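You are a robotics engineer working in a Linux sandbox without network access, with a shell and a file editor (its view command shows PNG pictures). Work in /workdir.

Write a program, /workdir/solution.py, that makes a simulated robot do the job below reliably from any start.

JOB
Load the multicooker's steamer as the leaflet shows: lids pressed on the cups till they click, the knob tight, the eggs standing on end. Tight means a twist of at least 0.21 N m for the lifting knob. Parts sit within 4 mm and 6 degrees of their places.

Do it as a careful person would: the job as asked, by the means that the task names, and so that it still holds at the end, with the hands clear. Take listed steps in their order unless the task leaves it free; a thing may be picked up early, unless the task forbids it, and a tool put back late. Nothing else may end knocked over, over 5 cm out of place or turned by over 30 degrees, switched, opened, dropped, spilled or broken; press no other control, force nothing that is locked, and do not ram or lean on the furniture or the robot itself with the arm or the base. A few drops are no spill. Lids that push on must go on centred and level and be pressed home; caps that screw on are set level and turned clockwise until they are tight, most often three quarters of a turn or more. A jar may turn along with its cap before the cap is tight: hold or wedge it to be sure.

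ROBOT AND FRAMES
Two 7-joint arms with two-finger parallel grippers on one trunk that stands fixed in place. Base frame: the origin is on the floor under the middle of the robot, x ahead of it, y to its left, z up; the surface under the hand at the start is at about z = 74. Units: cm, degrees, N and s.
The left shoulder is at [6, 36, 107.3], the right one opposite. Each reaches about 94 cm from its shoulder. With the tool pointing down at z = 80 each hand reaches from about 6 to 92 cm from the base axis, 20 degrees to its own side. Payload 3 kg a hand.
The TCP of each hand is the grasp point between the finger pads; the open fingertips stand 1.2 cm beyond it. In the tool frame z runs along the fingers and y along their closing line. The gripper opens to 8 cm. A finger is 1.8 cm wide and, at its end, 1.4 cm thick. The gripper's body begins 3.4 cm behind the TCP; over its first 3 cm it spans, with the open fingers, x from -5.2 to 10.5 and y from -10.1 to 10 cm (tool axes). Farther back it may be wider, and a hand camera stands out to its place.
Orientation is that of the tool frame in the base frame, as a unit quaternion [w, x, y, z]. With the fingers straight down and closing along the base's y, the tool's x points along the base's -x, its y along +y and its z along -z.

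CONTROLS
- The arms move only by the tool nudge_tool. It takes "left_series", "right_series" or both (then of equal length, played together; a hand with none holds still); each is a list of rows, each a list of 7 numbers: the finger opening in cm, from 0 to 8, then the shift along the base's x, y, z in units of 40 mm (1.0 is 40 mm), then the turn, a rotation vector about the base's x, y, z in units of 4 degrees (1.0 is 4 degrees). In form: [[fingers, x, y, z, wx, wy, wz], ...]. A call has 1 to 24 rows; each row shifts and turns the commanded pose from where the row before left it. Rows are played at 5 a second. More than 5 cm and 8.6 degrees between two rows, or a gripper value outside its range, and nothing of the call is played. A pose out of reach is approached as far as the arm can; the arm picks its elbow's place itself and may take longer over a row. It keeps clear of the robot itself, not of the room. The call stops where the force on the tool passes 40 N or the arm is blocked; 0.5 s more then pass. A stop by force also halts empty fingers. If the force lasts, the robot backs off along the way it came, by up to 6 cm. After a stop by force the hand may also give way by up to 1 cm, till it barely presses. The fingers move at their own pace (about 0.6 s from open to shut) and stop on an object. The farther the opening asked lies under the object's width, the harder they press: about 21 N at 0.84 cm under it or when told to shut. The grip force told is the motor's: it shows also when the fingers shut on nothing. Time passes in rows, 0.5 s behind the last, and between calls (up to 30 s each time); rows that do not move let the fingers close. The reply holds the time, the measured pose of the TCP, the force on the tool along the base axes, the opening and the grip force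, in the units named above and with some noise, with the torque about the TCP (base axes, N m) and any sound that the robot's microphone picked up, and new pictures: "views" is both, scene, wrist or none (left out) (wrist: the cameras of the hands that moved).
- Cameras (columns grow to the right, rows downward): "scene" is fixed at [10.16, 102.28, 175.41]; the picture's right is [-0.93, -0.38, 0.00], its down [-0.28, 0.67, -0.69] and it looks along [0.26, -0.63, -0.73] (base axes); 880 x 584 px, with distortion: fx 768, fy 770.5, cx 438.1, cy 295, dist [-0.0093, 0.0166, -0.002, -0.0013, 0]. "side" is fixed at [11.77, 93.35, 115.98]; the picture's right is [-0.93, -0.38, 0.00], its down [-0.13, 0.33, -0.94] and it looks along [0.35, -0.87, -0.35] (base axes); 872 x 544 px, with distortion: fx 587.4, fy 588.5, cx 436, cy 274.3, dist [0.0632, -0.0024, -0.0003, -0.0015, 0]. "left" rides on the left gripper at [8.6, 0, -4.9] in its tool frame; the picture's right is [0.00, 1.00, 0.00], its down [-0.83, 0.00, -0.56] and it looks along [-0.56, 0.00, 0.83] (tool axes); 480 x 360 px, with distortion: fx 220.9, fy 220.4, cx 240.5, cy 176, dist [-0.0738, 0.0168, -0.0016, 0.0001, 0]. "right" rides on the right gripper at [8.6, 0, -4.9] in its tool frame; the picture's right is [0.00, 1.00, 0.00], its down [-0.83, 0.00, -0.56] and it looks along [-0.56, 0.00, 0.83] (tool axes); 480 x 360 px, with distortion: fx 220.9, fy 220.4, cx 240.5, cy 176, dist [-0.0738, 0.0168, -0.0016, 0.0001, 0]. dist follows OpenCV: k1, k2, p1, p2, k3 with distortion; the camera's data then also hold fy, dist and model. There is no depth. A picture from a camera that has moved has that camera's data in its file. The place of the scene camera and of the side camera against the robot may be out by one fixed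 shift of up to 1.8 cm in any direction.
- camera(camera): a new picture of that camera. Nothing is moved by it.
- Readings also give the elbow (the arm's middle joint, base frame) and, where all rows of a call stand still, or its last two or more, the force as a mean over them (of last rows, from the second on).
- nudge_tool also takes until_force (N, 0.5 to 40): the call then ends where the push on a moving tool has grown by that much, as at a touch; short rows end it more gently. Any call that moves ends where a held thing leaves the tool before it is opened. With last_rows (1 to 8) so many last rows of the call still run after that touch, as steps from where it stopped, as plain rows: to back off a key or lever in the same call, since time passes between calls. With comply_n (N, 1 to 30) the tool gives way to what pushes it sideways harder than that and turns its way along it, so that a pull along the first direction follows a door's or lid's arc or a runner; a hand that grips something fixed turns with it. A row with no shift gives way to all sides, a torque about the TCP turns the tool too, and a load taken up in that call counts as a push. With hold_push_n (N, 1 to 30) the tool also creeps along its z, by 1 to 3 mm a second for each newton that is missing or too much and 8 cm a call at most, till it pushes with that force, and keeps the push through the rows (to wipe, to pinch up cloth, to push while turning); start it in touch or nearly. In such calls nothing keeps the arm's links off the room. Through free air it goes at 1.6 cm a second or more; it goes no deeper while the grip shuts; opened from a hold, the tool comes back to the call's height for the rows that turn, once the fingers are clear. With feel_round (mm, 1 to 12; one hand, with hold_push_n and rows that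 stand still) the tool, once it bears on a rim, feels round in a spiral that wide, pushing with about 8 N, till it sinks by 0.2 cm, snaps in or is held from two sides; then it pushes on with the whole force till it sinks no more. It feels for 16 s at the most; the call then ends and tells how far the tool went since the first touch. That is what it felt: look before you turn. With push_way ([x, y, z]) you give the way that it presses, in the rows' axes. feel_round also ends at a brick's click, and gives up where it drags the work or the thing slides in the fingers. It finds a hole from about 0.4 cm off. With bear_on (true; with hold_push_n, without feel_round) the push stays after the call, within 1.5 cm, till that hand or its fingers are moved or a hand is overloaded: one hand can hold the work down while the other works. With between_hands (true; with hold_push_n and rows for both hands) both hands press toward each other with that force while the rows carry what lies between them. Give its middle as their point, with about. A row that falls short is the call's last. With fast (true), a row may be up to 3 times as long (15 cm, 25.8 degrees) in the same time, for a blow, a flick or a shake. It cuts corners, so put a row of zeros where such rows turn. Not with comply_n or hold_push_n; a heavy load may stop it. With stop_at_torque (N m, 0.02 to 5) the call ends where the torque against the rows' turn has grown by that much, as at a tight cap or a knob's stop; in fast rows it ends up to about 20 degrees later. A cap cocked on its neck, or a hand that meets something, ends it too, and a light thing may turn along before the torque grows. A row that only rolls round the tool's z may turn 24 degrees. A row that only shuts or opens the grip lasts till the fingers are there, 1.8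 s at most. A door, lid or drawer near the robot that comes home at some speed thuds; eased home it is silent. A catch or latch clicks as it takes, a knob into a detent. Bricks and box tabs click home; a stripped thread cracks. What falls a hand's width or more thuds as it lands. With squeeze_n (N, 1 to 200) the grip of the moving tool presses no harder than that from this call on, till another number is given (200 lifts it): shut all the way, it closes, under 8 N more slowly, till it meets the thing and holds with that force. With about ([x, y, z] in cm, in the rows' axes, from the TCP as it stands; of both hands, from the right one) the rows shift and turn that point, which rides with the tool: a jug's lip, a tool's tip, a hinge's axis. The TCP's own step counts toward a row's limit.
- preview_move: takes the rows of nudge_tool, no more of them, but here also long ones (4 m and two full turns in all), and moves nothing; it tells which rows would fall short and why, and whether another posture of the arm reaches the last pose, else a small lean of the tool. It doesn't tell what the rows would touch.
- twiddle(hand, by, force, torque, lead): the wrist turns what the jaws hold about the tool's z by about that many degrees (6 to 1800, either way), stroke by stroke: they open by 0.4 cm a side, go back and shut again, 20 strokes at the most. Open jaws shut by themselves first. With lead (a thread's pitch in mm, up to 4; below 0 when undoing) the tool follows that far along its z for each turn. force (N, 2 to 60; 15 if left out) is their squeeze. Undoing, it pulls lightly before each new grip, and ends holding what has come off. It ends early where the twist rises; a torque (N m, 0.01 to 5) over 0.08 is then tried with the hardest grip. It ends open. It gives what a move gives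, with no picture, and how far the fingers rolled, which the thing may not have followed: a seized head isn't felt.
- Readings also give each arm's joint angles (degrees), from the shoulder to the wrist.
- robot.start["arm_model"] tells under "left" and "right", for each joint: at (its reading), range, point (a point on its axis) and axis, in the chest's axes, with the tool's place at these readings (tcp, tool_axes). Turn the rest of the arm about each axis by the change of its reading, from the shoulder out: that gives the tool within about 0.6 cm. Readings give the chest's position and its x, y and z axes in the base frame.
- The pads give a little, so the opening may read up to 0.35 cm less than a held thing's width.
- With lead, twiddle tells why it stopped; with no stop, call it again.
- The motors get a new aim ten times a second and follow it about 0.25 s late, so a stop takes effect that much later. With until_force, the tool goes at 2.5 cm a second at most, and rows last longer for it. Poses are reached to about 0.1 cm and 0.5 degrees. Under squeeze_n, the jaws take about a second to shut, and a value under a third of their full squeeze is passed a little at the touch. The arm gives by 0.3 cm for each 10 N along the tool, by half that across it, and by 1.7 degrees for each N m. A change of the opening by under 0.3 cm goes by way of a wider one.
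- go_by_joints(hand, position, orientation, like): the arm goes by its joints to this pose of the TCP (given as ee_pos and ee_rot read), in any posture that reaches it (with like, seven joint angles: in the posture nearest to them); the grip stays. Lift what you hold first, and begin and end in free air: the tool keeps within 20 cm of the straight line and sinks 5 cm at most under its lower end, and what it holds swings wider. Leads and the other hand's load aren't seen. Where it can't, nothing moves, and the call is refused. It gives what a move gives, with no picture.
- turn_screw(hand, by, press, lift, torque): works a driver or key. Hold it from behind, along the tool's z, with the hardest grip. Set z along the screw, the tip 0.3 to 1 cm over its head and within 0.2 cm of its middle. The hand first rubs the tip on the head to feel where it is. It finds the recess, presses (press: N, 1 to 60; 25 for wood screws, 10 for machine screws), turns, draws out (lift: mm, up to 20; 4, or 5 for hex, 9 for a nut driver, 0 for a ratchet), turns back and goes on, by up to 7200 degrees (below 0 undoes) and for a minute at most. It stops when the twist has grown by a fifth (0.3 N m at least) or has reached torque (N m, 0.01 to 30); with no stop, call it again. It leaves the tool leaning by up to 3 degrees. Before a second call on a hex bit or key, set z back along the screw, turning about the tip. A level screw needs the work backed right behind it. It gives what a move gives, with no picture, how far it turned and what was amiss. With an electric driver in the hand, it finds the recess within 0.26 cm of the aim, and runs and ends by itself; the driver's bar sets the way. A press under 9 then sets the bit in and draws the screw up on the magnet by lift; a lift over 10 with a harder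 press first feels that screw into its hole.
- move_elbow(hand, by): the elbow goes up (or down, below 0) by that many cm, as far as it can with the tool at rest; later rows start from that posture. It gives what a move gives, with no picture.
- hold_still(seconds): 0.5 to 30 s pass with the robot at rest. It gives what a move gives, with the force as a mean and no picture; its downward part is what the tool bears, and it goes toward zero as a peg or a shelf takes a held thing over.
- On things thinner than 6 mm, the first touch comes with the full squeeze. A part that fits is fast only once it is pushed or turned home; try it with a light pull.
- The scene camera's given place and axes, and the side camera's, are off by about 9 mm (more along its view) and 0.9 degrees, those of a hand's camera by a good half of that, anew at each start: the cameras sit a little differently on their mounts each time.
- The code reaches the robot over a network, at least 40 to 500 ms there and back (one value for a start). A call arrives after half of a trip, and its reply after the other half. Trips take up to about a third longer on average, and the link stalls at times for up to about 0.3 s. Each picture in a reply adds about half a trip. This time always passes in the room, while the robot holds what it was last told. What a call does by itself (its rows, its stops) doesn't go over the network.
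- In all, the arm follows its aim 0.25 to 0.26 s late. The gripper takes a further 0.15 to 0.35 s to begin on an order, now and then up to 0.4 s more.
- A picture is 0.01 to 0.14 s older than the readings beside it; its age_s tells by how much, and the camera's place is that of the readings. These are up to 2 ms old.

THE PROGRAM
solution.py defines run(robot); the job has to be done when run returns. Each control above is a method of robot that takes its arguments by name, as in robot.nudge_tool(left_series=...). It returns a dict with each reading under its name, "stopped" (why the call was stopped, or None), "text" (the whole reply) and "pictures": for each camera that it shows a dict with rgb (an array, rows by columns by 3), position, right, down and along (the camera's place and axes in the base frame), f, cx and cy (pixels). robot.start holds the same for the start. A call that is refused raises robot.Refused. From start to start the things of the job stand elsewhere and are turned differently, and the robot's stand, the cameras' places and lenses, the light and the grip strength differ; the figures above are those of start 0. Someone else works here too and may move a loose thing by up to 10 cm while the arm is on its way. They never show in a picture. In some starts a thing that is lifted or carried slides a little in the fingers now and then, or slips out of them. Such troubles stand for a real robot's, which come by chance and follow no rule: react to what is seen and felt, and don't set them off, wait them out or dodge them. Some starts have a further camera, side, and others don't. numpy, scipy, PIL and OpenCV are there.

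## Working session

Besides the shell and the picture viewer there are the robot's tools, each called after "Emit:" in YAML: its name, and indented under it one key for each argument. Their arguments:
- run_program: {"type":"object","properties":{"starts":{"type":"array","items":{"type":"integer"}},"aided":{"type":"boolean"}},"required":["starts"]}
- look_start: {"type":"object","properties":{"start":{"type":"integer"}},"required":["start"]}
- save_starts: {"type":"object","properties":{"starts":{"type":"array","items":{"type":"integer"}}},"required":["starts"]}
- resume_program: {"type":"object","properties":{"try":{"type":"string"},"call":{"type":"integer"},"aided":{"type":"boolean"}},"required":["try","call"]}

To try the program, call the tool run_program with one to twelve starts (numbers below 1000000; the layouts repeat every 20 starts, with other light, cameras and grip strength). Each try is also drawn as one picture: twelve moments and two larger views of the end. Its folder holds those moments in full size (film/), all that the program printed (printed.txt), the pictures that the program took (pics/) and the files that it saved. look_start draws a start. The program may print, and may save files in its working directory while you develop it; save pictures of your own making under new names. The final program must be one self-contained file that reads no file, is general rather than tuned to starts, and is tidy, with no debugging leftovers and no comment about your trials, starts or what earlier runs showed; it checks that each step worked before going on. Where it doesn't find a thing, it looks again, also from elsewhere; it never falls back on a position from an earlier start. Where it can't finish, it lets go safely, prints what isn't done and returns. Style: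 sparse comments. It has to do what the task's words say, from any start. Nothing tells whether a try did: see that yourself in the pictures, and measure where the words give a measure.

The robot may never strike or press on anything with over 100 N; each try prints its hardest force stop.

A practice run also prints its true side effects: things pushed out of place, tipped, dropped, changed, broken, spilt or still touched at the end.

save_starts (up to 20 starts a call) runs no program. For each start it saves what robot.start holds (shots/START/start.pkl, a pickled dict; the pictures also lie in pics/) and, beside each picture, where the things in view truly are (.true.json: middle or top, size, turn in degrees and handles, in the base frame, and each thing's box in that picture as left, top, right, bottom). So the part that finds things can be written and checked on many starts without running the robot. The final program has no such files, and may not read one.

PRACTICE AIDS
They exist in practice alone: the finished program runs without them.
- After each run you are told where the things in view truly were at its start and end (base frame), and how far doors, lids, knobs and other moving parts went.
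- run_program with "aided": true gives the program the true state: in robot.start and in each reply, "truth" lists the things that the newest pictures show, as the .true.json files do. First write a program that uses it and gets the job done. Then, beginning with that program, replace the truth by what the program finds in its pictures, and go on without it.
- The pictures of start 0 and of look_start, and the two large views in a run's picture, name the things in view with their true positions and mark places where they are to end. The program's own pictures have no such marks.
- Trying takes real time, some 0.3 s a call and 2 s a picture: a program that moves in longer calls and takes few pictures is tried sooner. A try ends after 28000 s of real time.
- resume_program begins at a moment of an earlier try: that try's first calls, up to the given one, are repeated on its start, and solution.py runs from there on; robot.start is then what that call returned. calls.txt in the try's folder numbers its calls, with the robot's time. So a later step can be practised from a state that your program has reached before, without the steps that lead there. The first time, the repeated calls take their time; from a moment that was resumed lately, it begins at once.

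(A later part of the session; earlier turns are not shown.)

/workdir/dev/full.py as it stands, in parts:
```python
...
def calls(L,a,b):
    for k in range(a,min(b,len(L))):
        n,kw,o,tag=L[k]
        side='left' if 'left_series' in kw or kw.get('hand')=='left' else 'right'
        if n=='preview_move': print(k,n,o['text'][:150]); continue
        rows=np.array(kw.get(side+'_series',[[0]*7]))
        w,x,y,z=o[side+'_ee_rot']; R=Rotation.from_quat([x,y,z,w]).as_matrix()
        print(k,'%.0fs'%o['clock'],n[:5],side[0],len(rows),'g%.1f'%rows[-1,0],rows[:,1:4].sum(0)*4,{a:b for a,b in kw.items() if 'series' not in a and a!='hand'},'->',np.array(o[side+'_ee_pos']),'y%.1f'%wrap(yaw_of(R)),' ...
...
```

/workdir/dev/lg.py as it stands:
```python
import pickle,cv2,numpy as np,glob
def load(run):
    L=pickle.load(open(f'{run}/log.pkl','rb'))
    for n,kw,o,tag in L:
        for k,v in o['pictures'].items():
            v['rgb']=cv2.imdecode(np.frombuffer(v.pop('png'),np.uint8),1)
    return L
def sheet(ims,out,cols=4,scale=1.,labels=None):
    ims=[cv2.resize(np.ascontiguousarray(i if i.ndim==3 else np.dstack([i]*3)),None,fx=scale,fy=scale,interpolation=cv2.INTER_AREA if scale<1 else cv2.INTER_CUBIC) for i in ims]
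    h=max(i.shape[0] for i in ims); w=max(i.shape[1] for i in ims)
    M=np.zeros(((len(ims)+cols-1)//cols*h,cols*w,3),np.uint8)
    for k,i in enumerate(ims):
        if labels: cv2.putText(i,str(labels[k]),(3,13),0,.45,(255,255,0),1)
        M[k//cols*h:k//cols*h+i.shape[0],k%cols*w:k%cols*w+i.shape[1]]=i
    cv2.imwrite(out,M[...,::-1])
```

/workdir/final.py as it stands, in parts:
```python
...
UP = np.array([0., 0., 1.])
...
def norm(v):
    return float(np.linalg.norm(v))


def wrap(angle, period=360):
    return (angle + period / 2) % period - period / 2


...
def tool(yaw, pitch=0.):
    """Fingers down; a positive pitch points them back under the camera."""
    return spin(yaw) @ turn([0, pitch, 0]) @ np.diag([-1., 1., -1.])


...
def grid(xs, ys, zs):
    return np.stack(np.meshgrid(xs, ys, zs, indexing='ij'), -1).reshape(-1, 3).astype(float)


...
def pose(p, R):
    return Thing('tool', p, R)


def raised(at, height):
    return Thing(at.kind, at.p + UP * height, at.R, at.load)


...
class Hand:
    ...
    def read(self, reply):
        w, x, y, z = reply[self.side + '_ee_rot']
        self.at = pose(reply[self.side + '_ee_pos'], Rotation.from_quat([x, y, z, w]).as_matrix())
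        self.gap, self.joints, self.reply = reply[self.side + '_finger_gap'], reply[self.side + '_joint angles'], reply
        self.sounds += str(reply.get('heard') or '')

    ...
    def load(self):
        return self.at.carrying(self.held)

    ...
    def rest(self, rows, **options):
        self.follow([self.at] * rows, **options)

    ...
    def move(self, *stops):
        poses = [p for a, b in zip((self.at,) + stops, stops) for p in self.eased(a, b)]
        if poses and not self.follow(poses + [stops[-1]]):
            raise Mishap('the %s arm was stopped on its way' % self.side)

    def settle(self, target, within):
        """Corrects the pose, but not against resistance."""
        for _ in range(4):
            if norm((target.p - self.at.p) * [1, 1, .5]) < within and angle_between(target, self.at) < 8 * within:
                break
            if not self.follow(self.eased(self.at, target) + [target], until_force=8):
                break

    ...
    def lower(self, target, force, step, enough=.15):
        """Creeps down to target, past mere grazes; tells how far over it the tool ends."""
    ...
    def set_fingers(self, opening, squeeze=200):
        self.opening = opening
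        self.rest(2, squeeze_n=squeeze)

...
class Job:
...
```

```bash
cd /workdir && for n in 41 46 47 53; do echo "== $n"; grep -n -B6 -A6 "FORCED DROP" runs/024_start$n/trace.txt | grep -A7 -B6 "FORCED DROP.*egg" | cut -c1-220; done
```

```text
== 41
134- 312 follow_base -> True s0.70 ERR[0.00 0.02 0.01] T0 y0.3
135- 312 examine -> 1v knob[51.69 8.73 84.44] t0.6 s0.62 off[-0.01 -0.07 0.03]
136-312 install egg 962s
137- 313 route -> Plan(4.4 right egg grasp<52 -8 78 y120 p0> release<57 12 85 y65 p0>) cpu7
138-  315 spot -> egg[52.21 -7.84 74.68] s0.72 ERR[0.01 -0.04 0.02] T0
139- 320 pick -> egg[0.02 0.01 3.51] t179.6 gap 4.32
140:322 FORCED DROP egg[55.65 -4.72 80.43] 13/59 heard crash
141- 325 route -> Plan(3.2 right egg grasp<59 -9 78 y70 p0> release<57 12 85 y65 p0>) cpu7
142-  327 spot -> egg[58.85 -9.22 74.68] s0.77 ERR[-0.05 -0.02 0.02] T0
143- 333 pick -> egg[0.05 -0.00 3.90] t179.9 gap 4.27
144- 336 check_grip -> egg[0.03 -0.00 3.90] t179.9 ERR[-0.05 -0.03 -0.01] T1
145- 336 follow_base -> True s0.70 ERR[0.00 0.02 0.01] T0 y0.3
146- 342 seat -> True off[0.02 -0.00 -0.00]  M0.02
== 46
172- 376 examine -> 1v egg[57.71 21.45 81.38] t0.3 s0.77 off[-0.07 0.00 -0.02] ERR[0.01 0.06 0.02] T1
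173- 381 examine -> 3v egg[57.73 21.42 81.34] t0.2 s0.80 off[-0.04 -0.03 -0.06] ERR[0.03 0.03 -0.02] T1
174-381 install egg 1319s
175- 382 route -> Plan(4.1 left egg grasp<58 -16 78 y-50 p0> release<66 15 85 y-39 p0>) cpu5
176-  385 spot -> egg[57.92 -15.94 74.72] s0.81 ERR[0.02 0.06 0.06] T0
177- 389 pick -> egg[-0.00 -0.00 3.43] t179.6 gap 4.33
178:391 FORCED DROP egg[65.19 -3.22 78.03] 15/54 heard crash
179- 394 route -> Plan(5.6 left egg grasp<65 -16 78 y-80 p0> release<66 15 85 y-39 p0>)
180-  396 spot -> egg[64.75 -15.90 74.72] s0.81 ERR[0.05 0.10 0.06] T0
181- 401 pick -> egg[-0.03 0.03 3.42] t179.3 gap 4.30
182- 404 check_grip -> egg[-0.08 0.05 3.45] t179.3 ERR[-0.04 -0.01 0.01] T0
183- 404 follow_base -> True s0.66 ERR[-0.02 0.07 0.05] T0 y-0.9
184- 407 seat -> True off[-0.05 0.03 -0.06]  M-0.05
== 47
175- 387 examine -> 1v egg[60.13 12.52 81.38] t0.4 s0.75 off[-0.01 -0.05 0.02] ERR[0.05 -0.08 0.02] T0
176- 392 examine -> 3v egg[60.15 12.51 81.36] t1.2 s0.80 off[-0.01 -0.00 -0.00] ERR[0.05 -0.03 0.00] T0
177-392 install egg 1202s
178- 393 route -> Plan(11.7 right egg grasp<56 -27 78 y20 p0> release<54 13 85 y55 p0>)
179-  396 spot -> egg[56.05 -27.24 74.69] s0.85 ERR[-0.05 -0.04 0.03] T0
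180- 401 pick -> egg[0.04 0.00 3.31] t180.0 gap 4.35
181:403 FORCED DROP egg[49.95 -12.05 77.82] 16/56 heard crash
182-405 install RAISED Mishap('the egg could not be put in its place')
183-405 finish 
184- 407 unwind -> right
== 53
223- 601 examine -> 1v egg[28.31 -4.16 81.34] t0.3 s0.75 off[0.01 0.01 0.01] ERR[0.01 -0.04 -0.02] T1
224- 605 examine -> 3v egg[28.33 -4.17 81.34] t0.5 s0.82 off[0.01 0.00 0.01] ERR[0.01 -0.05 -0.02] T1
225-605 install egg 1988s
226- 606 route -> Plan(4.4 left egg grasp<59 -17 78 y-50 p0> release<33 -14 85 y-123 p0>)
227-  609 spot -> egg[59.13 -16.77 74.65] s0.81 ERR[0.03 -0.07 -0.01] T0
228- 614 pick -> egg[0.01 -0.00 3.40] t179.9 gap 4.34
229:616 FORCED DROP egg[40.76 -25.69 77.87] 19/55 heard crash
230-  621 unwind -> left
231- 622 route -> Plan(4.4 right egg grasp<62 -23 78 y20 p0> release<33 -14 85 y57 p0>)
232-  624 spot -> egg[61.51 -22.97 74.65] s0.79 ERR[0.01 0.13 -0.01] T0
233- 629 pick -> egg[-0.00 -0.00 3.36] t179.7 gap 4.34
234- 633 check_grip -> egg[-0.00 0.00 3.37] t179.7 ERR[0.08 0.05 0.06] T0
235- 633 follow_base -> True s0.63 ERR[-0.17 0.08 -0.02] T0 y-0.2
```

```bash
cd /workdir && cat > dev/slips.py <<'EOF'
import sys,glob,pickle,numpy as np
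for run in sorted(glob.glob('runs/0*')):
    if len(sys.argv)>1 and not any(a in run for a in sys.argv[1:]): continue
    try: L=pickle.load(open(run+'/log.pkl','rb'))
    except Exception as e: continue
    last=None
    for i,e in enumerate(L):
        n,kw,o=e[:3]
        if n=='preview_move' or not isinstance(o,dict): continue
        if 'left the tool' in (o.get('stopped') or '') or 'crash' in str(o.get('heard')):
            side='left' if 'left_series' in kw or kw.get('hand')=='left' else 'right'
            prev=[x[2] for x in L[:i] if isinstance(x[2],dict) and side+'_finger_gap' in x[2]]
            # time since grip
            t=None
            for x in L[i-1::-1]:
                if x[0]=='nudge_tool' and 'squeeze_n' in x[1] and x[1].get(side+'_series',[[1]])[0][0]==0: t=x[2]['clock']; z0=x[2][side+'_ee_pos']; break
            print(run[5:],i,'gap before %.2f'%prev[-1][side+'_finger_gap'],'after %.2f'%o[side+'_finger_gap'],'at',np.round(o[side+'_ee_pos'],1),'from',np.round(z0,1) if t else None,'dt %.1f'%(o['clock']-t) if t else '',o.get('heard'),(o['stopped'] or '')[:40])
EOF
python3 dev/slips.py
```

```text
017_start2 241 gap before 2.47 after 0.01 at [52.  19.4 93.5] from [52.  19.3 80.1] dt 2.5 None stopped in row 8 (left hand): the held t
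019_start0 290 gap before 4.32 after 2.56 at [ 45.6 -18.6  92.2] from [ 45.6 -18.6  78.1] dt 2.3 None stopped in row 8 (right hand): the held 
019_start10 233 gap before 3.08 after 0.02 at [41.6 -2.3 85.3] from [ 47.1 -32.8  77.8] dt 4.2 None stopped in row 18 (right hand): the held
019_start12 190 gap before 2.69 after 0.00 at [82.5 41.7 89.7] from [82.6 41.9 75.8] dt 2.4 None stopped in row 9 (left hand): the held t
019_start12 461 gap before 4.32 after 3.18 at [80.  -8.8 89.7] from [80.2 -9.8 78.1] dt 2.3 crash stopped in row 9 (right hand): the held 
021_start10 320 gap before 4.31 after 2.21 at [ 65.  -19.   84.1] from [ 65.  -19.1  78. ] dt 3.1 None stopped in row 10 (left hand): the held 
022_start12 37 gap before 5.27 after 3.33 at [66.  23.2 79.7] from [58.8 24.7 77.7] dt 3.3 None stopped in row 14 (left hand): the held 
022_start12 72 gap before 5.25 after 3.25 at [70.2 32.4 79.5] from [66.3 34.3 77.8] dt 2.5 None stopped in row 10 (left hand): the held 
023_start22 258 gap before 4.34 after 2.54 at [63.8 -1.5 83.4] from [ 58.8 -14.2  78.2] dt 5.3 None stopped in row 22 (right hand): the held
023_start24 38 gap before 5.25 after 3.49 at [52.7 19.1 79.7] from [45.1 17.8 77.8] dt 3.2 None stopped in row 12 (left hand): the held 
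023_start34 90 gap before 5.26 after 3.55 at [38.5  7.2 79.6] from [32.4 19.7 77.8] dt 3.9 None stopped in row 16 (right hand): the held
023_start36 192 gap before 2.42 after 0.00 at [44.3 12.6 82.1] from [39.3 12.9 80.3] dt 2.7 None stopped in row 10 (left hand): the held 
024_start41 321 gap before 4.32 after 5.05 at [55.6 -4.7 83.8] from [52.2 -7.8 78.2] dt 3.9 crash 
024_start46 390 gap before 4.33 after 4.99 at [65.2 -3.2 81.4] from [ 57.9 -16.   78.2] dt 4.4 crash 
024_start47 402 gap before 4.35 after 5.04 at [ 50.  -12.   81.2] from [ 56.1 -27.2  78. ] dt 4.4 crash 
024_start53 615 gap before 4.34 after 5.04 at [ 40.8 -25.7  81.3] from [ 59.1 -16.8  78. ] dt 5.1 crash 
```

```bash
cd /workdir && for n in 41 46 47 53; do echo "== $n"; ls runs/024_start$n | head -20; cat runs/024_start$n/printed.txt | tail -20; done
```

```text
== 41
calls.txt
film
film.png
log.pkl
pics
printed.txt
solution.py
states.pkl
trace.txt
Trying again: the lid slipped out of the fingers (forced).
Trying again: the lid slipped out of the fingers (forced).
Trying again: the sleeve slipped out of the fingers (forced).
Trying again: the egg slipped out of the fingers (forced).
Giving up: the egg could not be put in its place.
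Not done: 1 egg(s) not in place, egg broken.
== 46
calls.txt
film
film.png
log.pkl
pics
printed.txt
solution.py
states.pkl
trace.txt
Trying again: the lid slipped out of the fingers (forced).
Trying again: the lid slipped out of the fingers (forced).
Trying again: the sleeve slipped out of the fingers (forced).
Trying again: the egg does not sit right.
Trying again: the egg slipped out of the fingers (forced).
Giving up: the egg could not be put in its place.
Not done: 1 egg(s) not in place, egg broken.
== 47
calls.txt
film
film.png
log.pkl
pics
printed.txt
solution.py
states.pkl
trace.txt
Trying again: the lid slipped out of the fingers (forced).
Trying again: the knob slipped out of the fingers (forced).
Trying again: the egg slipped out of the fingers (forced).
Giving up: the egg could not be put in its place.
Not done: 1 egg(s) not in place, egg broken.
== 53
calls.txt
film
film.png
log.pkl
pics
printed.txt
solution.py
states.pkl
trace.txt
Trying again: the cup is not between the fingers.
Trying again: the sleeve slipped out of the fingers (forced).
Trying again: the knob slipped out of the fingers (forced).
Trying again: the egg does not sit right.
Trying again: the egg does not sit right.
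Trying again: the egg does not sit right.
Trying again: the egg does not sit right.
Trying again: the egg slipped out of the fingers (forced).
Giving up: the egg could not be put in its place.
Not done: 1 egg(s) not in place, egg broken.
```

```bash
cd /workdir && cat > /tmp/a.py <<'EOF'
exec(open('dev/full.py').read())
for run,k in (('024_start41',321),('024_start46',390),('024_start47',402),('024_start53',615),('023_start22',258),('021_start10',320),('019_start0',290),('019_start12',461)):
    L=load('runs/'+run)
    print('==',run)
    calls(L,k-1,k+3)
    for j in range(k-4,min(k+12,len(L))):
        T=L[j][2].get('truth') or []
        E=[(np.round(t['centre'],1).tolist(),t['tilt'],{a:b for a,b in t.items() if a not in ('name','centre','tilt','box','size','yaw','top','handles')}) for t in T if 'egg' in t['name'] and 'rack' not in t['name'] and 'tray' not in t['name'] and (t['tilt']>10 or t['centre'][2]<77.2)]
        if E: print(j,E)
EOF
python3 /tmp/a.py 2>&1 | cut -c1-260
```

```text
== 024_start41
320 984s nudge r 2 g0.0 [0. 0. 0.] {'squeeze_n': 10} -> [52.18 -7.84 78.19] y120.2 gap 4.32 F [ 0.29  0.1  -0.09]  
321 988s nudge r 14 g5.0 [3.36 3.16 5.63] {} -> [55.65 -4.72 83.83] y108.2 gap 5.05 F [-0.3  0.3  0.3]  crash
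322 992s nudge r 3 g0.0 [0. 0. 0.] {} -> [55.67 -4.79 83.77] y108.2 gap 0.02 F [-0.03  0.06 -0.15]  
323 994s nudge r 2 g0.8 [0. 0. 0.] {'squeeze_n': 200} -> [55.67 -4.79 83.77] y108.2 gap 0.84 F [-0.18 -0.03  0.13]  
321 [([-855.0, 705.0, -5997.2], 0, {'foot_top_z': [-6000.0, -5994.3]})]
322 [([-855.0, 705.0, -5997.2], 0, {'foot_top_z': [-6000.0, -5994.3]})]
323 [([-855.0, 705.0, -5997.2], 0, {'foot_top_z': [-6000.0, -5994.3]})]
324 [([-855.0, 705.0, -5997.2], 0, {'foot_top_z': [-6000.0, -5994.3]})]
325 [([-855.0, 705.0, -5997.2], 0, {'foot_top_z': [-6000.0, -5994.3]})]
326 [([-855.0, 705.0, -5997.2], 0, {'foot_top_z': [-6000.0, -5994.3]})]
327 [([-855.0, 705.0, -5997.2], 0, {'foot_top_z': [-6000.0, -5994.3]})]
328 [([-855.0, 705.0, -5997.2], 0, {'foot_top_z': [-6000.0, -5994.3]})]
329 [([-855.0, 705.0, -5997.2], 0, {'foot_top_z': [-6000.0, -5994.3]})]
330 [([-855.0, 705.0, -5997.2], 0, {'foot_top_z': [-6000.0, -5994.3]})]
331 [([-855.0, 705.0, -5997.2], 0, {'foot_top_z': [-6000.0, -5994.3]})]
332 [([-855.0, 705.0, -5997.2], 0, {'foot_top_z': [-6000.0, -5994.3]})]
== 024_start46
389 1343s nudge l 2 g0.0 [0. 0. 0.] {'squeeze_n': 10} -> [ 57.94 -15.95  78.15] y-50.1 gap 4.33 F [0.19 0.14 0.  ]  
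390 1347s nudge l 16 g5.0 [ 7.24 12.79  3.13] {} -> [65.19 -3.22 81.43] y-45.3 gap 4.99 F [-0.2  0.1  0.7]  crash
391 1352s nudge l 3 g0.0 [0. 0. 0.] {} -> [65.21 -3.24 81.42] y-45.3 gap 0.0 F [-0.08 -0.06  0.1 ]  
392 1353s nudge l 2 g0.8 [0. 0. 0.] {'squeeze_n': 200} -> [65.21 -3.24 81.42] y-45.3 gap 0.81 F [-0.07  0.13  0.03]  
386 [([76.8, -26.2, 76.8], 0, {'foot_top_z': [74.0, 79.7]})]
387 [([76.8, -26.2, 76.8], 0, {'foot_top_z': [74.0, 79.7]})]
388 [([76.8, -26.2, 76.8], 0, {'foot_top_z': [74.0, 79.7]})]
389 [([76.8, -26.2, 76.8], 0, {'foot_top_z': [74.0, 79.7]})]
390 [([-845.3, 804.7, -5997.2], 0, {'foot_top_z': [-6000.0, -5994.3]}), ([76.8, -26.2, 76.8], 0, {'foot_top_z': [74.0, 79.7]})]
391 [([-845.3, 804.7, -5997.2], 0, {'foot_top_z': [-6000.0, -5994.3]}), ([76.8, -26.2, 76.8], 0, {'foot_top_z': [74.0, 79.7]})]
392 [([-845.3, 804.7, -5997.2], 0, {'foot_top_z': [-6000.0, -5994.3]}), ([76.8, -26.2, 76.8], 0, {'foot_top_z': [74.0, 79.7]})]
393 [([-845.3, 804.7, -5997.2], 0, {'foot_top_z': [-6000.0, -5994.3]}), ([76.8, -26.2, 76.8], 0, {'foot_top_z': [74.0, 79.7]})]
394 [([-845.3, 804.7, -5997.2], 0, {'foot_top_z': [-6000.0, -5994.3]}), ([76.8, -26.2, 76.8], 0, {'foot_top_z': [74.0, 79.7]})]
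395 [([-845.3, 804.7, -5997.2], 0, {'foot_top_z': [-6000.0, -5994.3]}), ([76.8, -26.2, 76.8], 0, {'foot_top_z': [74.0, 79.7]})]
396 [([-845.3, 804.7, -5997.2], 0, {'foot_top_z': [-6000.0, -5994.3]}), ([76.8, -26.2, 76.8], 0, {'foot_top_z': [74.0, 79.7]})]
397 [([-845.3, 804.7, -5997.2], 0, {'foot_top_z': [-6000.0, -5994.3]}), ([76.8, -26.2, 76.8], 0, {'foot_top_z': [74.0, 79.7]})]
398 [([-845.3, 804.7, -5997.2], 0, {'foot_top_z': [-6000.0, -5994.3]}), ([76.8, -26.2, 76.8], 0, {'foot_top_z': [74.0, 79.7]})]
399 [([-845.3, 804.7, -5997.2], 0, {'foot_top_z': [-6000.0, -5994.3]}), ([76.8, -26.2, 76.8], 0, {'foot_top_z': [74.0, 79.7]})]
400 [([-845.3, 804.7, -5997.2], 0, {'foot_top_z': [-6000.0, -5994.3]}), ([76.8, -26.2, 76.8], 0, {'foot_top_z': [74.0, 79.7]})]
401 [([-845.3, 804.7, -5997.2], 0, {'foot_top_z': [-6000.0, -5994.3]}), ([76.8, -26.2, 76.8], 0, {'foot_top_z': [74.0, 79.7]})]
== 024_start47
401 1223s nudge r 2 g0.0 [0. 0. 0.] {'squeeze_n': 10} -> [ 56.1  -27.25  78.  ] y19.7 gap 4.35 F [ 0.12 -0.15 -0.08]  
402 1228s nudge r 17 g5.0 [-6.14 15.15  3.13] {} -> [ 49.95 -12.05  81.22] y33.2 gap 5.04 F [-0.2 -0.1  1. ]  crash
403 1231s nudge r 3 g0.0 [0. 0. 0.] {} -> [ 49.93 -12.    81.25] y33.2 gap 0.0 F [-0.09  0.    0.12]  
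404 1232s nudge r 2 g0.8 [0. 0. 0.] {'squeeze_n': 200} -> [ 49.93 -12.    81.25] y33.2 gap 0.81 F [-0.15 -0.02  0.1 ]  
402 [([-850.0, 905.0, -5997.2], 0, {'foot_top_z': [-6000.0, -5994.3]})]
403 [([-850.0, 905.0, -5997.2], 0, {'foot_top_z': [-6000.0, -5994.3]})]
404 [([-850.0, 905.0, -5997.2], 0, {'foot_top_z': [-6000.0, -5994.3]})]
405 [([-850.0, 905.0, -5997.2], 0, {'foot_top_z': [-6000.0, -5994.3]})]
406 [([-850.0, 905.0, -5997.2], 0, {'foot_top_z': [-6000.0, -5994.3]})]
407 [([-850.0, 905.0, -5997.2], 0, {'foot_top_z': [-6000.0, -5994.3]})]
== 024_start53
614 2010s nudge l 2 g0.0 [0. 0. 0.] {'squeeze_n': 10} -> [ 59.1  -16.76  78.05] y-50.1 gap 4.34 F [ 0.01  0.12 -0.05]  
615 2015s nudge l 20 g5.0 [-18.43  -8.82   3.13] {} -> [ 40.76 -25.69  81.27] y-98.0 gap 5.04 F [ 0.4  0.2 -0.1]  crash
616 2020s nudge l 3 g0.0 [0. 0. 0.] {} -> [ 40.78 -25.68  81.25] y-98.0 gap 0.0 F [-0.01 -0.16 -0.02]  
617 2021s nudge l 2 g0.8 [0. 0. 0.] {'squeeze_n': 200} -> [ 40.78 -25.68  81.25] y-98.0 gap 0.81 F [-0.36  0.07  0.26]  
615 [([-855.4, 1089.7, -5997.2], 0, {'foot_top_z': [-6000.0, -5994.3]})]
616 [([-855.4, 1089.7, -5997.2], 0, {'foot_top_z': [-6000.0, -5994.3]})]
617 [([-855.4, 1089.7, -5997.2], 0, {'foot_top_z': [-6000.0, -5994.3]})]
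618 [([-855.4, 1089.7, -5997.2], 0, {'foot_top_z': [-6000.0, -5994.3]})]
619 [([-855.4, 1089.7, -5997.2], 0, {'foot_top_z': [-6000.0, -5994.3]})]
620 [([-855.4, 1089.7, -5997.2], 0, {'foot_top_z': [-6000.0, -5994.3]})]
621 [([-855.4, 1089.7, -5997.2], 0, {'foot_top_z': [-6000.0, -5994.3]})]
622 [([-855.4, 1089.7, -5997.2], 0, {'foot_top_z': [-6000.0, -5994.3]})]
623 [([-855.4, 1089.7, -5997.2], 0, {'foot_top_z': [-6000.0, -5994.3]})]
624 [([-855.4, 1089.7, -5997.2], 0, {'foot_top_z': [-6000.0, -5994.3]})]
625 [([-855.4, 1089.7, -5997.2], 0, {'foot_top_z': [-6000.0, -5994.3]})]
626 [([-855.4, 1089.7, -5997.2], 0, {'foot_top_z': [-6000.0, -5994.3]})]
== 023_start22
257 801s nudge r 2 g0.0 [0. 0. 0.] {'squeeze_n': 10} -> [ 58.76 -14.18  78.21] y70.0 gap 4.34 F [-0.09  0.11 -0.05]  
258 806s nudge r 24 g0.0 [ 4.27 13.73  5.63] {} -> [63.83 -1.52 83.39] y65.0 gap 2.54 F [ 0.4 -0.6  0.8] stopped in row 22 (right hand): the held thing left the tool 
259 808s nudge r 2 g3.3 [0. 0. 0.] {'squeeze_n': 200} -> [63.84 -1.49 83.41] y65.0 gap 3.35 F [ 0.08 -0.22 -0.39]  
260 809s nudge r 5 g3.3 [0. 0. 7.] {} -> [63.96 -1.59 90.44] y65.0 gap 3.35 F [ 0.3 -0.6  0.1]  
258 [([65.1, -1.9, 76.7], 23, {'foot_top_z': [72.9, 80.5]})]
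259 [([65.8, -2.1, 76.6], 37, {'foot_top_z': [72.4, 80.7]})]
260 [([68.3, -2.6, 76.3], 102, {'foot_top_z': [72.7, 79.9]})]
261 [([68.3, -2.6, 76.3], 102, {'foot_top_z': [72.7, 79.9]})]
262 [([68.3, -2.6, 76.3], 102, {'foot_top_z': [72.7, 79.9]})]
263 [([68.3, -2.6, 76.3], 102, {'foot_top_z': [72.7, 79.9]})]
264 [([68.3, -2.6, 76.3], 102, {'foot_top_z': [72.7, 79.9]})]
265 [([68.3, -2.6, 76.3], 102, {'foot_top_z': [72.7, 79.9]})]
266 [([68.3, -2.6, 76.3], 102, {'foot_top_z': [72.7, 79.9]})]
267 [([68.3, -2.6, 76.3], 102, {'foot_top_z': [72.7, 79.9]})]
268 [([68.3, -2.6, 76.3], 102, {'foot_top_z': [72.7, 79.9]})]
269 [([68.3, -2.6, 76.3], 102, {'foot_top_z': [72.7, 79.9]})]
== 021_start10
319 1047s nudge l 2 g0.0 [0. 0. 0.] {'squeeze_n': 10} -> [ 65.03 -19.09  78.05] y-54.7 gap 4.31 F [ 0.09 -0.1   0.14]  
320 1050s nudge l 24 g0.0 [-4.54 20.59  6.12] {} -> [ 64.97 -18.99  84.09] y-54.6 gap 2.21 F [-0.5  0.8  0. ] stopped in row 10 (left hand): the held thing left the tool; 
321 1052s nudge l 2 g3.0 [0. 0. 0.] {'squeeze_n': 200} -> [ 65.03 -18.99  84.07] y-54.7 gap 3.04 F [-0.06 -0.11  0.17]  
322 1054s nudge l 5 g3.0 [0. 0. 7.] {} -> [ 65.08 -19.09  91.29] y-54.7 gap 3.04 F [-0.6  1.   0.1]  
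316 [([65.5, -43.2, 76.2], 80, {'foot_top_z': [72.6, 79.7]})]
317 [([65.5, -43.2, 76.2], 80, {'foot_top_z': [72.6, 79.7]})]
318 [([65.5, -43.2, 76.2], 80, {'foot_top_z': [72.6, 79.7]})]
319 [([65.5, -43.2, 76.2], 80, {'foot_top_z': [72.6, 79.7]})]
320 [([65.5, -43.2, 76.2], 80, {'foot_top_z': [72.6, 79.7]})]
321 [([65.5, -43.2, 76.2], 80, {'foot_top_z': [72.6, 79.7]})]
322 [([65.5, -43.2, 76.2], 80, {'foot_top_z': [72.6, 79.7]})]
323 [([65.5, -43.2, 76.2], 80, {'foot_top_z': [72.6, 79.7]})]
324 [([65.5, -43.2, 76.2], 80, {'foot_top_z': [72.6, 79.7]})]
325 [([65.5, -43.2, 76.2], 80, {'foot_top_z': [72.6, 79.7]})]
326 [([65.5, -43.2, 76.2], 80, {'foot_top_z': [72.6, 79.7]})]
327 [([65.5, -43.2, 76.2], 80, {'foot_top_z': [72.6, 79.7]})]
328 [([65.5, -43.2, 76.2], 80, {'foot_top_z': [72.6, 79.7]})]
329 [([65.5, -43.2, 76.2], 80, {'foot_top_z': [72.6, 79.7]})]
330 [([65.5, -43.2, 76.2], 80, {'foot_top_z': [72.6, 79.7]})]
331 [([65.5, -43.2, 76.2], 80, {'foot_top_z': [72.6, 79.7]})]
== 019_start0
289 864s nudge r 2 g0.0 [0. 0. 0.] {'squeeze_n': 10} -> [ 45.62 -18.59  78.07] y80.0 gap 4.32 F [-0.01 -0.03  0.1 ]  
290 866s nudge r 24 g0.0 [ 5.35 28.71 11.63] {} -> [ 45.64 -18.6   92.19] y79.8 gap 2.56 F [0.8 0.  0.4] stopped in row 8 (right hand): the held thing left the tool; 
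291 870s nudge r 15 g8.0 [ 0.47  0.24 -0.38] {} -> [ 46.14 -18.33  91.71] y23.8 gap 7.98 F [-0.2  0.1  0.3]  
292 871s nudge r 1 g8.0 [0. 0. 0.] {'views': 'wrist'} -> [ 46.13 -18.33  91.71] y23.8 gap 7.98 F [-0.27 -0.33  0.17]  
== 019_start12
460 1215s nudge r 2 g0.0 [0. 0. 0.] {'squeeze_n': 10} -> [80.15 -9.79 78.09] y50.1 gap 4.32 F [-0.17  0.14  0.06]  
461 1217s nudge r 16 g0.0 [-4.67 18.29 11.63] {} -> [79.97 -8.82 89.66] y50.2 gap 3.18 F [-0.1  0.8 -0.1] stopped in row 9 (right hand): the held thing left the tool; crash
462 1219s nudge r 2 g4.0 [0. 0. 0.] {'squeeze_n': 200} -> [79.98 -8.97 89.72] y49.9 gap 3.94 F [ 0.08 -0.1  -0.05]  
463 1220s nudge r 5 g4.0 [0. 0. 7.] {} -> [79.89 -8.92 96.75] y49.9 gap 3.94 F [-0.8 -0.3 -1.1]  
461 [([-829.6, 1109.0, -5997.4], 22, {'foot_top_z': [-6001.1, -5993.6]})]
462 [([-829.6, 1109.0, -5997.4], 22, {'foot_top_z': [-6001.1, -5993.6]})]
463 [([-829.6, 1109.0, -5997.4], 22, {'foot_top_z': [-6001.1, -5993.6]})]
464 [([-829.6, 1109.0, -5997.4], 22, {'foot_top_z': [-6001.1, -5993.6]})]
465 [([-829.6, 1109.0, -5997.4], 22, {'foot_top_z': [-6001.1, -5993.6]})]
466 [([-829.6, 1109.0, -5997.4], 22, {'foot_top_z': [-6001.1, -5993.6]})]
467 [([-829.6, 1109.0, -5997.4], 22, {'foot_top_z': [-6001.1, -5993.6]})]
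468 [([-829.6, 1109.0, -5997.4], 22, {'foot_top_z': [-6001.1, -5993.6]})]
469 [([-829.6, 1109.0, -5997.4], 22, {'foot_top_z': [-6001.1, -5993.6]})]
470 [([-829.6, 1109.0, -5997.4], 22, {'foot_top_z': [-6001.1, -5993.6]})]
471 [([-829.6, 1109.0, -5997.4], 22, {'foot_top_z': [-6001.1, -5993.6]})]
472 [([-829.6, 1109.0, -5997.4], 22, {'foot_top_z': [-6001.1, -5993.6]})]
```

```bash
cd /workdir && python3 - <<'EOF'
import pickle
s=pickle.load(open('shots/0/start.pkl','rb')) if 1 else 0
import json,glob
print(glob.glob('shots/0/*'),glob.glob('shots/0/pics/*')[:8])
L=pickle.load(open('runs/023_start20/log.pkl','rb'))
for t in L[0][2]['truth']: print({k:v for k,v in t.items() if k!='box'})
EOF
cat dev/logger.py; grep -h "pick ->\|check_grip" runs/02[234]*/trace.txt | awk '{ if ($2=="pick") {k=$4; p=$0} else print p " || " $0 }' | python3 -c "
import sys,re
for l in sys.stdin:
    m=re.findall(r'(\w+)\[(\S+) (\S+) (\S+)\]',l)
    if len(m)>=2 and m[0][0]==m[1][0] and abs(float(m[0][3])-float(m[1][3]))>.2: print(l.strip()[:200])
"
```

```text
['shots/0/start.pkl', 'shots/0/pics'] ['shots/0/pics/000_scene.png', 'shots/0/pics/000_left.json', 'shots/0/pics/000_left.png', 'shots/0/pics/000_side.true.json', 'shots/0/pics/000_scene.json', 'shots/0/pics/000_scene.true.json', 'shots/0/pics/000_right.true.json', 'shots/0/pics/000_right.png']
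{'name': 'steamer base', 'centre': [49.8, 4.1, 79.7], 'size': [18.4, 18.4, 11.4], 'yaw': -41.0, 'tilt': 0, 'foot_top_z': [74.0, 85.4]}
{'name': 'pudding cup', 'centre': [29.7, 19.4, 76.1], 'size': [5.3, 5.3, 4.2], 'yaw': 39.0, 'tilt': 0, 'foot_top_z': [74.0, 78.2]}
{'name': 'pudding cup', 'centre': [35.5, 52.2, 76.1], 'size': [5.3, 5.3, 4.2], 'yaw': -6.0, 'tilt': 0, 'foot_top_z': [74.0, 78.2]}
{'name': 'pudding cup', 'centre': [32.2, 40.8, 76.1], 'size': [5.3, 5.3, 4.2], 'yaw': 28.0, 'tilt': 0, 'foot_top_z': [74.0, 78.2]}
{'name': 'pudding cup', 'centre': [37.1, 30.2, 76.1], 'size': [5.3, 5.3, 4.2], 'yaw': -125.0, 'tilt': 0, 'foot_top_z': [74.0, 78.2]}
{'name': 'spacer sleeve', 'centre': [54.5, 47.1, 77.4], 'size': [2.5, 2.5, 6.8], 'yaw': 78.0, 'tilt': 0, 'foot_top_z': [74.0, 80.8]}
{'name': 'egg rack', 'centre': [52.5, 33.6, 75.0], 'size': [18.0, 18.0, 2.0], 'yaw': -91.0, 'tilt': 0, 'foot_top_z': [74.0, 76.0]}
{'name': 'brown egg', 'centre': [45.6, -18.7, 77.5], 'size': [4.4, 4.4, 5.7], 'yaw': -91.0, 'tilt': 0, 'foot_top_z': [74.7, 80.4]}
{'name': 'brown egg', 'centre': [45.5, -25.5, 77.5], 'size': [4.4, 4.4, 5.7], 'yaw': -91.0, 'tilt': 0, 'foot_top_z': [74.7, 80.4]}
{'name': 'brown egg', 'centre': [45.4, -32.3, 77.5], 'size': [4.4, 4.4, 5.7], 'yaw': -91.0, 'tilt': 0, 'foot_top_z': [74.7, 80.4]}
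{'name': 'brown egg', 'centre': [52.4, -18.8, 77.5], 'size': [4.4, 4.4, 5.7], 'yaw': -91.0, 'tilt': 0, 'foot_top_z': [74.7, 80.4]}
{'name': 'brown egg', 'centre': [52.3, -25.6, 77.5], 'size': [4.4, 4.4, 5.7], 'yaw': -91.0, 'tilt': 0, 'foot_top_z': [74.7, 80.4]}
{'name': 'brown egg', 'centre': [52.2, -32.4, 77.5], 'size': [4.4, 4.4, 5.7], 'yaw': -91.0, 'tilt': 0, 'foot_top_z': [74.7, 80.4]}
{'name': 'cup lid', 'centre': [26.5, -12.5, 75.1], 'size': [5.5, 5.5, 2.3], 'yaw': -19.0, 'tilt': 0, 'foot_top_z': [74.0, 76.3]}
{'name': 'cup lid', 'centre': [28.9, -22.5, 75.1], 'size': [5.5, 5.5, 2.3], 'yaw': -120.0, 'tilt': 0, 'foot_top_z': [74.0, 76.3]}
{'name': 'cup lid', 'centre': [29.5, 4.5, 75.1], 'size': [5.5, 5.5, 2.3], 'yaw': 147.0, 'tilt': 0, 'foot_top_z': [74.0, 76.3]}


import pickle as _pickle, traceback as _tb
class _Log:
    Refused = None
    def __init__(s, robot):
        s._r = robot; s.log = []; s.start = robot.start; s.Refused = robot.Refused
        s._keep('start', {}, robot.start)
    def _keep(s, name, kw, o):
        o = dict(o); o.pop('arm_model', None)
        o['pictures'] = {k: dict(v, rgb=None, png=cv2.imencode('.png', np.ascontiguousarray(v['rgb']))[1].tobytes()) for k, v in (o.get('pictures') or {}).items()}
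        s.log.append((name, kw, o, globals().get('_TAG', [''])[0]))
    def __getattr__(s, name):
        f = getattr(s._r, name)
        def g(**kw):
            o = f(**kw); s._keep(name, kw, o); return o
        return g
_TAG = ['']
_run = run
def run(robot):
    r = _Log(robot)
    try:
        _run(r)
    except Exception:
        print(_tb.format_exc())
    finally:
        _pickle.dump(r.log, open('log.pkl', 'wb'))
64 pick -> cup[-0.11 0.00 3.62] t180.0 gap 5.22 ||  68 check_grip -> cup[-0.05 0.00 4.23] t179.7 ERR[-0.01 0.02 -0.03] T0
94 pick -> cup[0.03 0.00 3.77] t180.0 gap 5.27 ||  98 check_grip -> cup[-0.01 0.00 4.06] t179.8 ERR[0.05 0.04 -0.08] T0
54 pick -> cup[-0.48 0.01 3.73] t171.8 gap 5.23 ||  58 check_grip -> cup[-0.49 0.03 4.04] t172.4 ERR[-0.00 0.04 0.01] T0
426 pick -> egg[3.36 0.01 -0.71] t77.8 gap 4.21 cpu6 ||   430 check_grip -> egg[4.30 0.02 1.00] t77.9 ERR[0.02 0.01 0.30] T58
471 pick -> egg[1.92 0.00 2.78] t145.1 gap 4.36 cpu4 ||   476 check_grip -> egg[2.02 0.03 3.13] t145.1 ERR[0.11 0.00 0.05] T7
471 pick -> egg[1.92 0.00 2.78] t145.1 gap 4.36 cpu4 ||    480 check_grip -> egg[2.04 0.05 3.12] t145.1 ERR[0.05 0.01 0.04] T8
96 pick -> cup[-1.48 0.00 3.42] t158.0 gap 5.28 ||  100 check_grip -> cup[-1.66 0.01 4.83] t167.1 ERR[-0.05 0.35 0.29] T1
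96 pick -> cup[-1.48 0.00 3.42] t158.0 gap 5.28 ||  102 check_grip -> cup[-1.67 0.01 4.84] t167.1 ERR[-0.01 0.31 0.27] T9
96 pick -> cup[-1.48 0.00 3.42] t158.0 gap 5.28 ||   108 check_grip -> cup[-1.68 0.01 4.80] t166.9 ERR[0.04 0.47 0.05] T18
96 pick -> cup[-1.48 0.00 3.42] t158.0 gap 5.28 ||  111 check_grip -> cup[-3.25 0.01 4.85] t154.1 ERR[-0.16 -0.47 -0.40] T18
96 pick -> cup[-1.48 0.00 3.42] t158.0 gap 5.28 ||  113 check_grip -> cup[-3.27 0.01 4.87] t154.2 ERR[-0.16 -0.38 -0.56] T5
128 pick -> lid[0.12 0.01 2.17] t179.7 gap 1.62 ||  139 check_grip -> lid[-0.42 0.01 1.95] t176.6 ERR[-0.04 0.01 0.26] T5
72 pick -> cup[0.03 0.01 3.73] t179.7 gap 5.26 ||  76 check_grip -> cup[-0.00 0.02 4.36] t179.8 ERR[-0.06 0.00 -0.02] T0
205 pick -> rack[0.01 -0.00 1.76] t179.9 y-44.9 gap 2.69 ||  209 check_grip -> rack[0.01 0.01 2.43] t180.0 y-45.4 ERR[0.07 -0.02 -0.02] T0 y0.1
177 pick -> lid[-0.05 -0.00 2.21] t179.7 gap 1.61 ||  181 check_grip -> lid[-0.45 -0.00 2.00] t174.1
80 pick -> cup[0.05 -0.00 3.74] t179.8 gap 5.26 ||  84 check_grip -> cup[-0.10 0.01 4.15] t179.8 ERR[0.01 -0.00 0.05] T0
97 pick -> cup[0.05 -0.00 3.77] t179.9 gap 5.23 ||  101 check_grip -> cup[0.07 -0.00 4.25] t180.0 ERR[-0.03 0.03 -0.05] T0
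64 pick -> cup[-0.50 -0.01 3.73] t171.8 gap 5.28 ||  68 check_grip -> cup[-0.74 -0.00 4.08] t171.6 ERR[0.03 0.00 -0.04] T4
58 pick -> cup[-0.06 -0.00 3.71] t179.9 gap 5.26 ||  62 check_grip -> cup[-0.08 0.01 4.14] t179.7 ERR[-0.00 0.03 -0.09] T0
481 pick -> egg[-0.00 -0.01 3.45] t179.7 gap 4.32 ||  484 check_grip -> egg[-0.18 -0.02 5.23] t179.5 ERR[0.18 -0.11 -0.24] T15
```

```bash
cd /workdir && cat > dev/droptest.py <<'EOF'


def run(robot):
    job = Job(robot); hand = job.hands[1]
    T = robot.start['truth']
    eggs = [np.array(t['centre']) for t in T if t['name'] == 'brown egg' and t['centre'][2] > 77.2]
    others = [(np.array(t['centre']), max(t['size'][:2]) / 2) for t in T]
    print(len(eggs), 'eggs')
    yaw = [t['yaw'] for t in T if t['name'] == 'brown egg' and t['centre'][2] > 77.2][0]
    y = wrap(yaw + 45 - 20, 90) + 20
    spots = []
    for p in sorted(grid(np.arange(30, 75, 2), np.arange(-58, -5, 2), [74]), key=lambda p: norm(p - [48, -45, 74])):
        if all(norm((p - c)[:2]) > r + 8 for c, r in others) and all(norm(p - s) > 12 for s in spots):
            spots.append(p)
    k = int(robot.start['left_ee_pos'][0] * 100) % 3
    heights = np.array([1, 1.6, 2.2, 2.6, 3., 3.4]) + .13 * k
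    for egg, spot, h in zip(eggs, spots, heights):
        at = pose([egg[0], egg[1], 78.07], tool(y))
        hand.opening = 6.
        hand.move(raised(hand.at, 92 - hand.at.p[2]), raised(at, 14), raised(at, 4)); hand.settle(raised(at, 4), .1)
        hand.lower(at, 5, .4); hand.set_fingers(0., 10)
        end = pose(spot + UP * (3.4 + h), at.R)
        hand.move(raised(at, 8), raised(end, 8 - h), end); hand.settle(end, .1)
        g = hand.gap; hand.sounds = ''
        hand.set_fingers(5.2); hand.rest(8)
        hand.move(raised(end, 10)); hand.rest(5); hand.rest(1, views='wrist')
        now = [(t['centre'], t['tilt']) for t in hand.reply.get('truth', []) if t['name'] == 'brown egg' and (t['centre'][2] < 77.2)]
        print('h %.2f gap %.2f' % (h, g), spot, 'heard', hand.sounds, min(now, key=lambda a: norm(a[0] - spot)) if now else None)
EOF
cat final.py dev/droptest.py > solution.py
```

```text
(no output)
```

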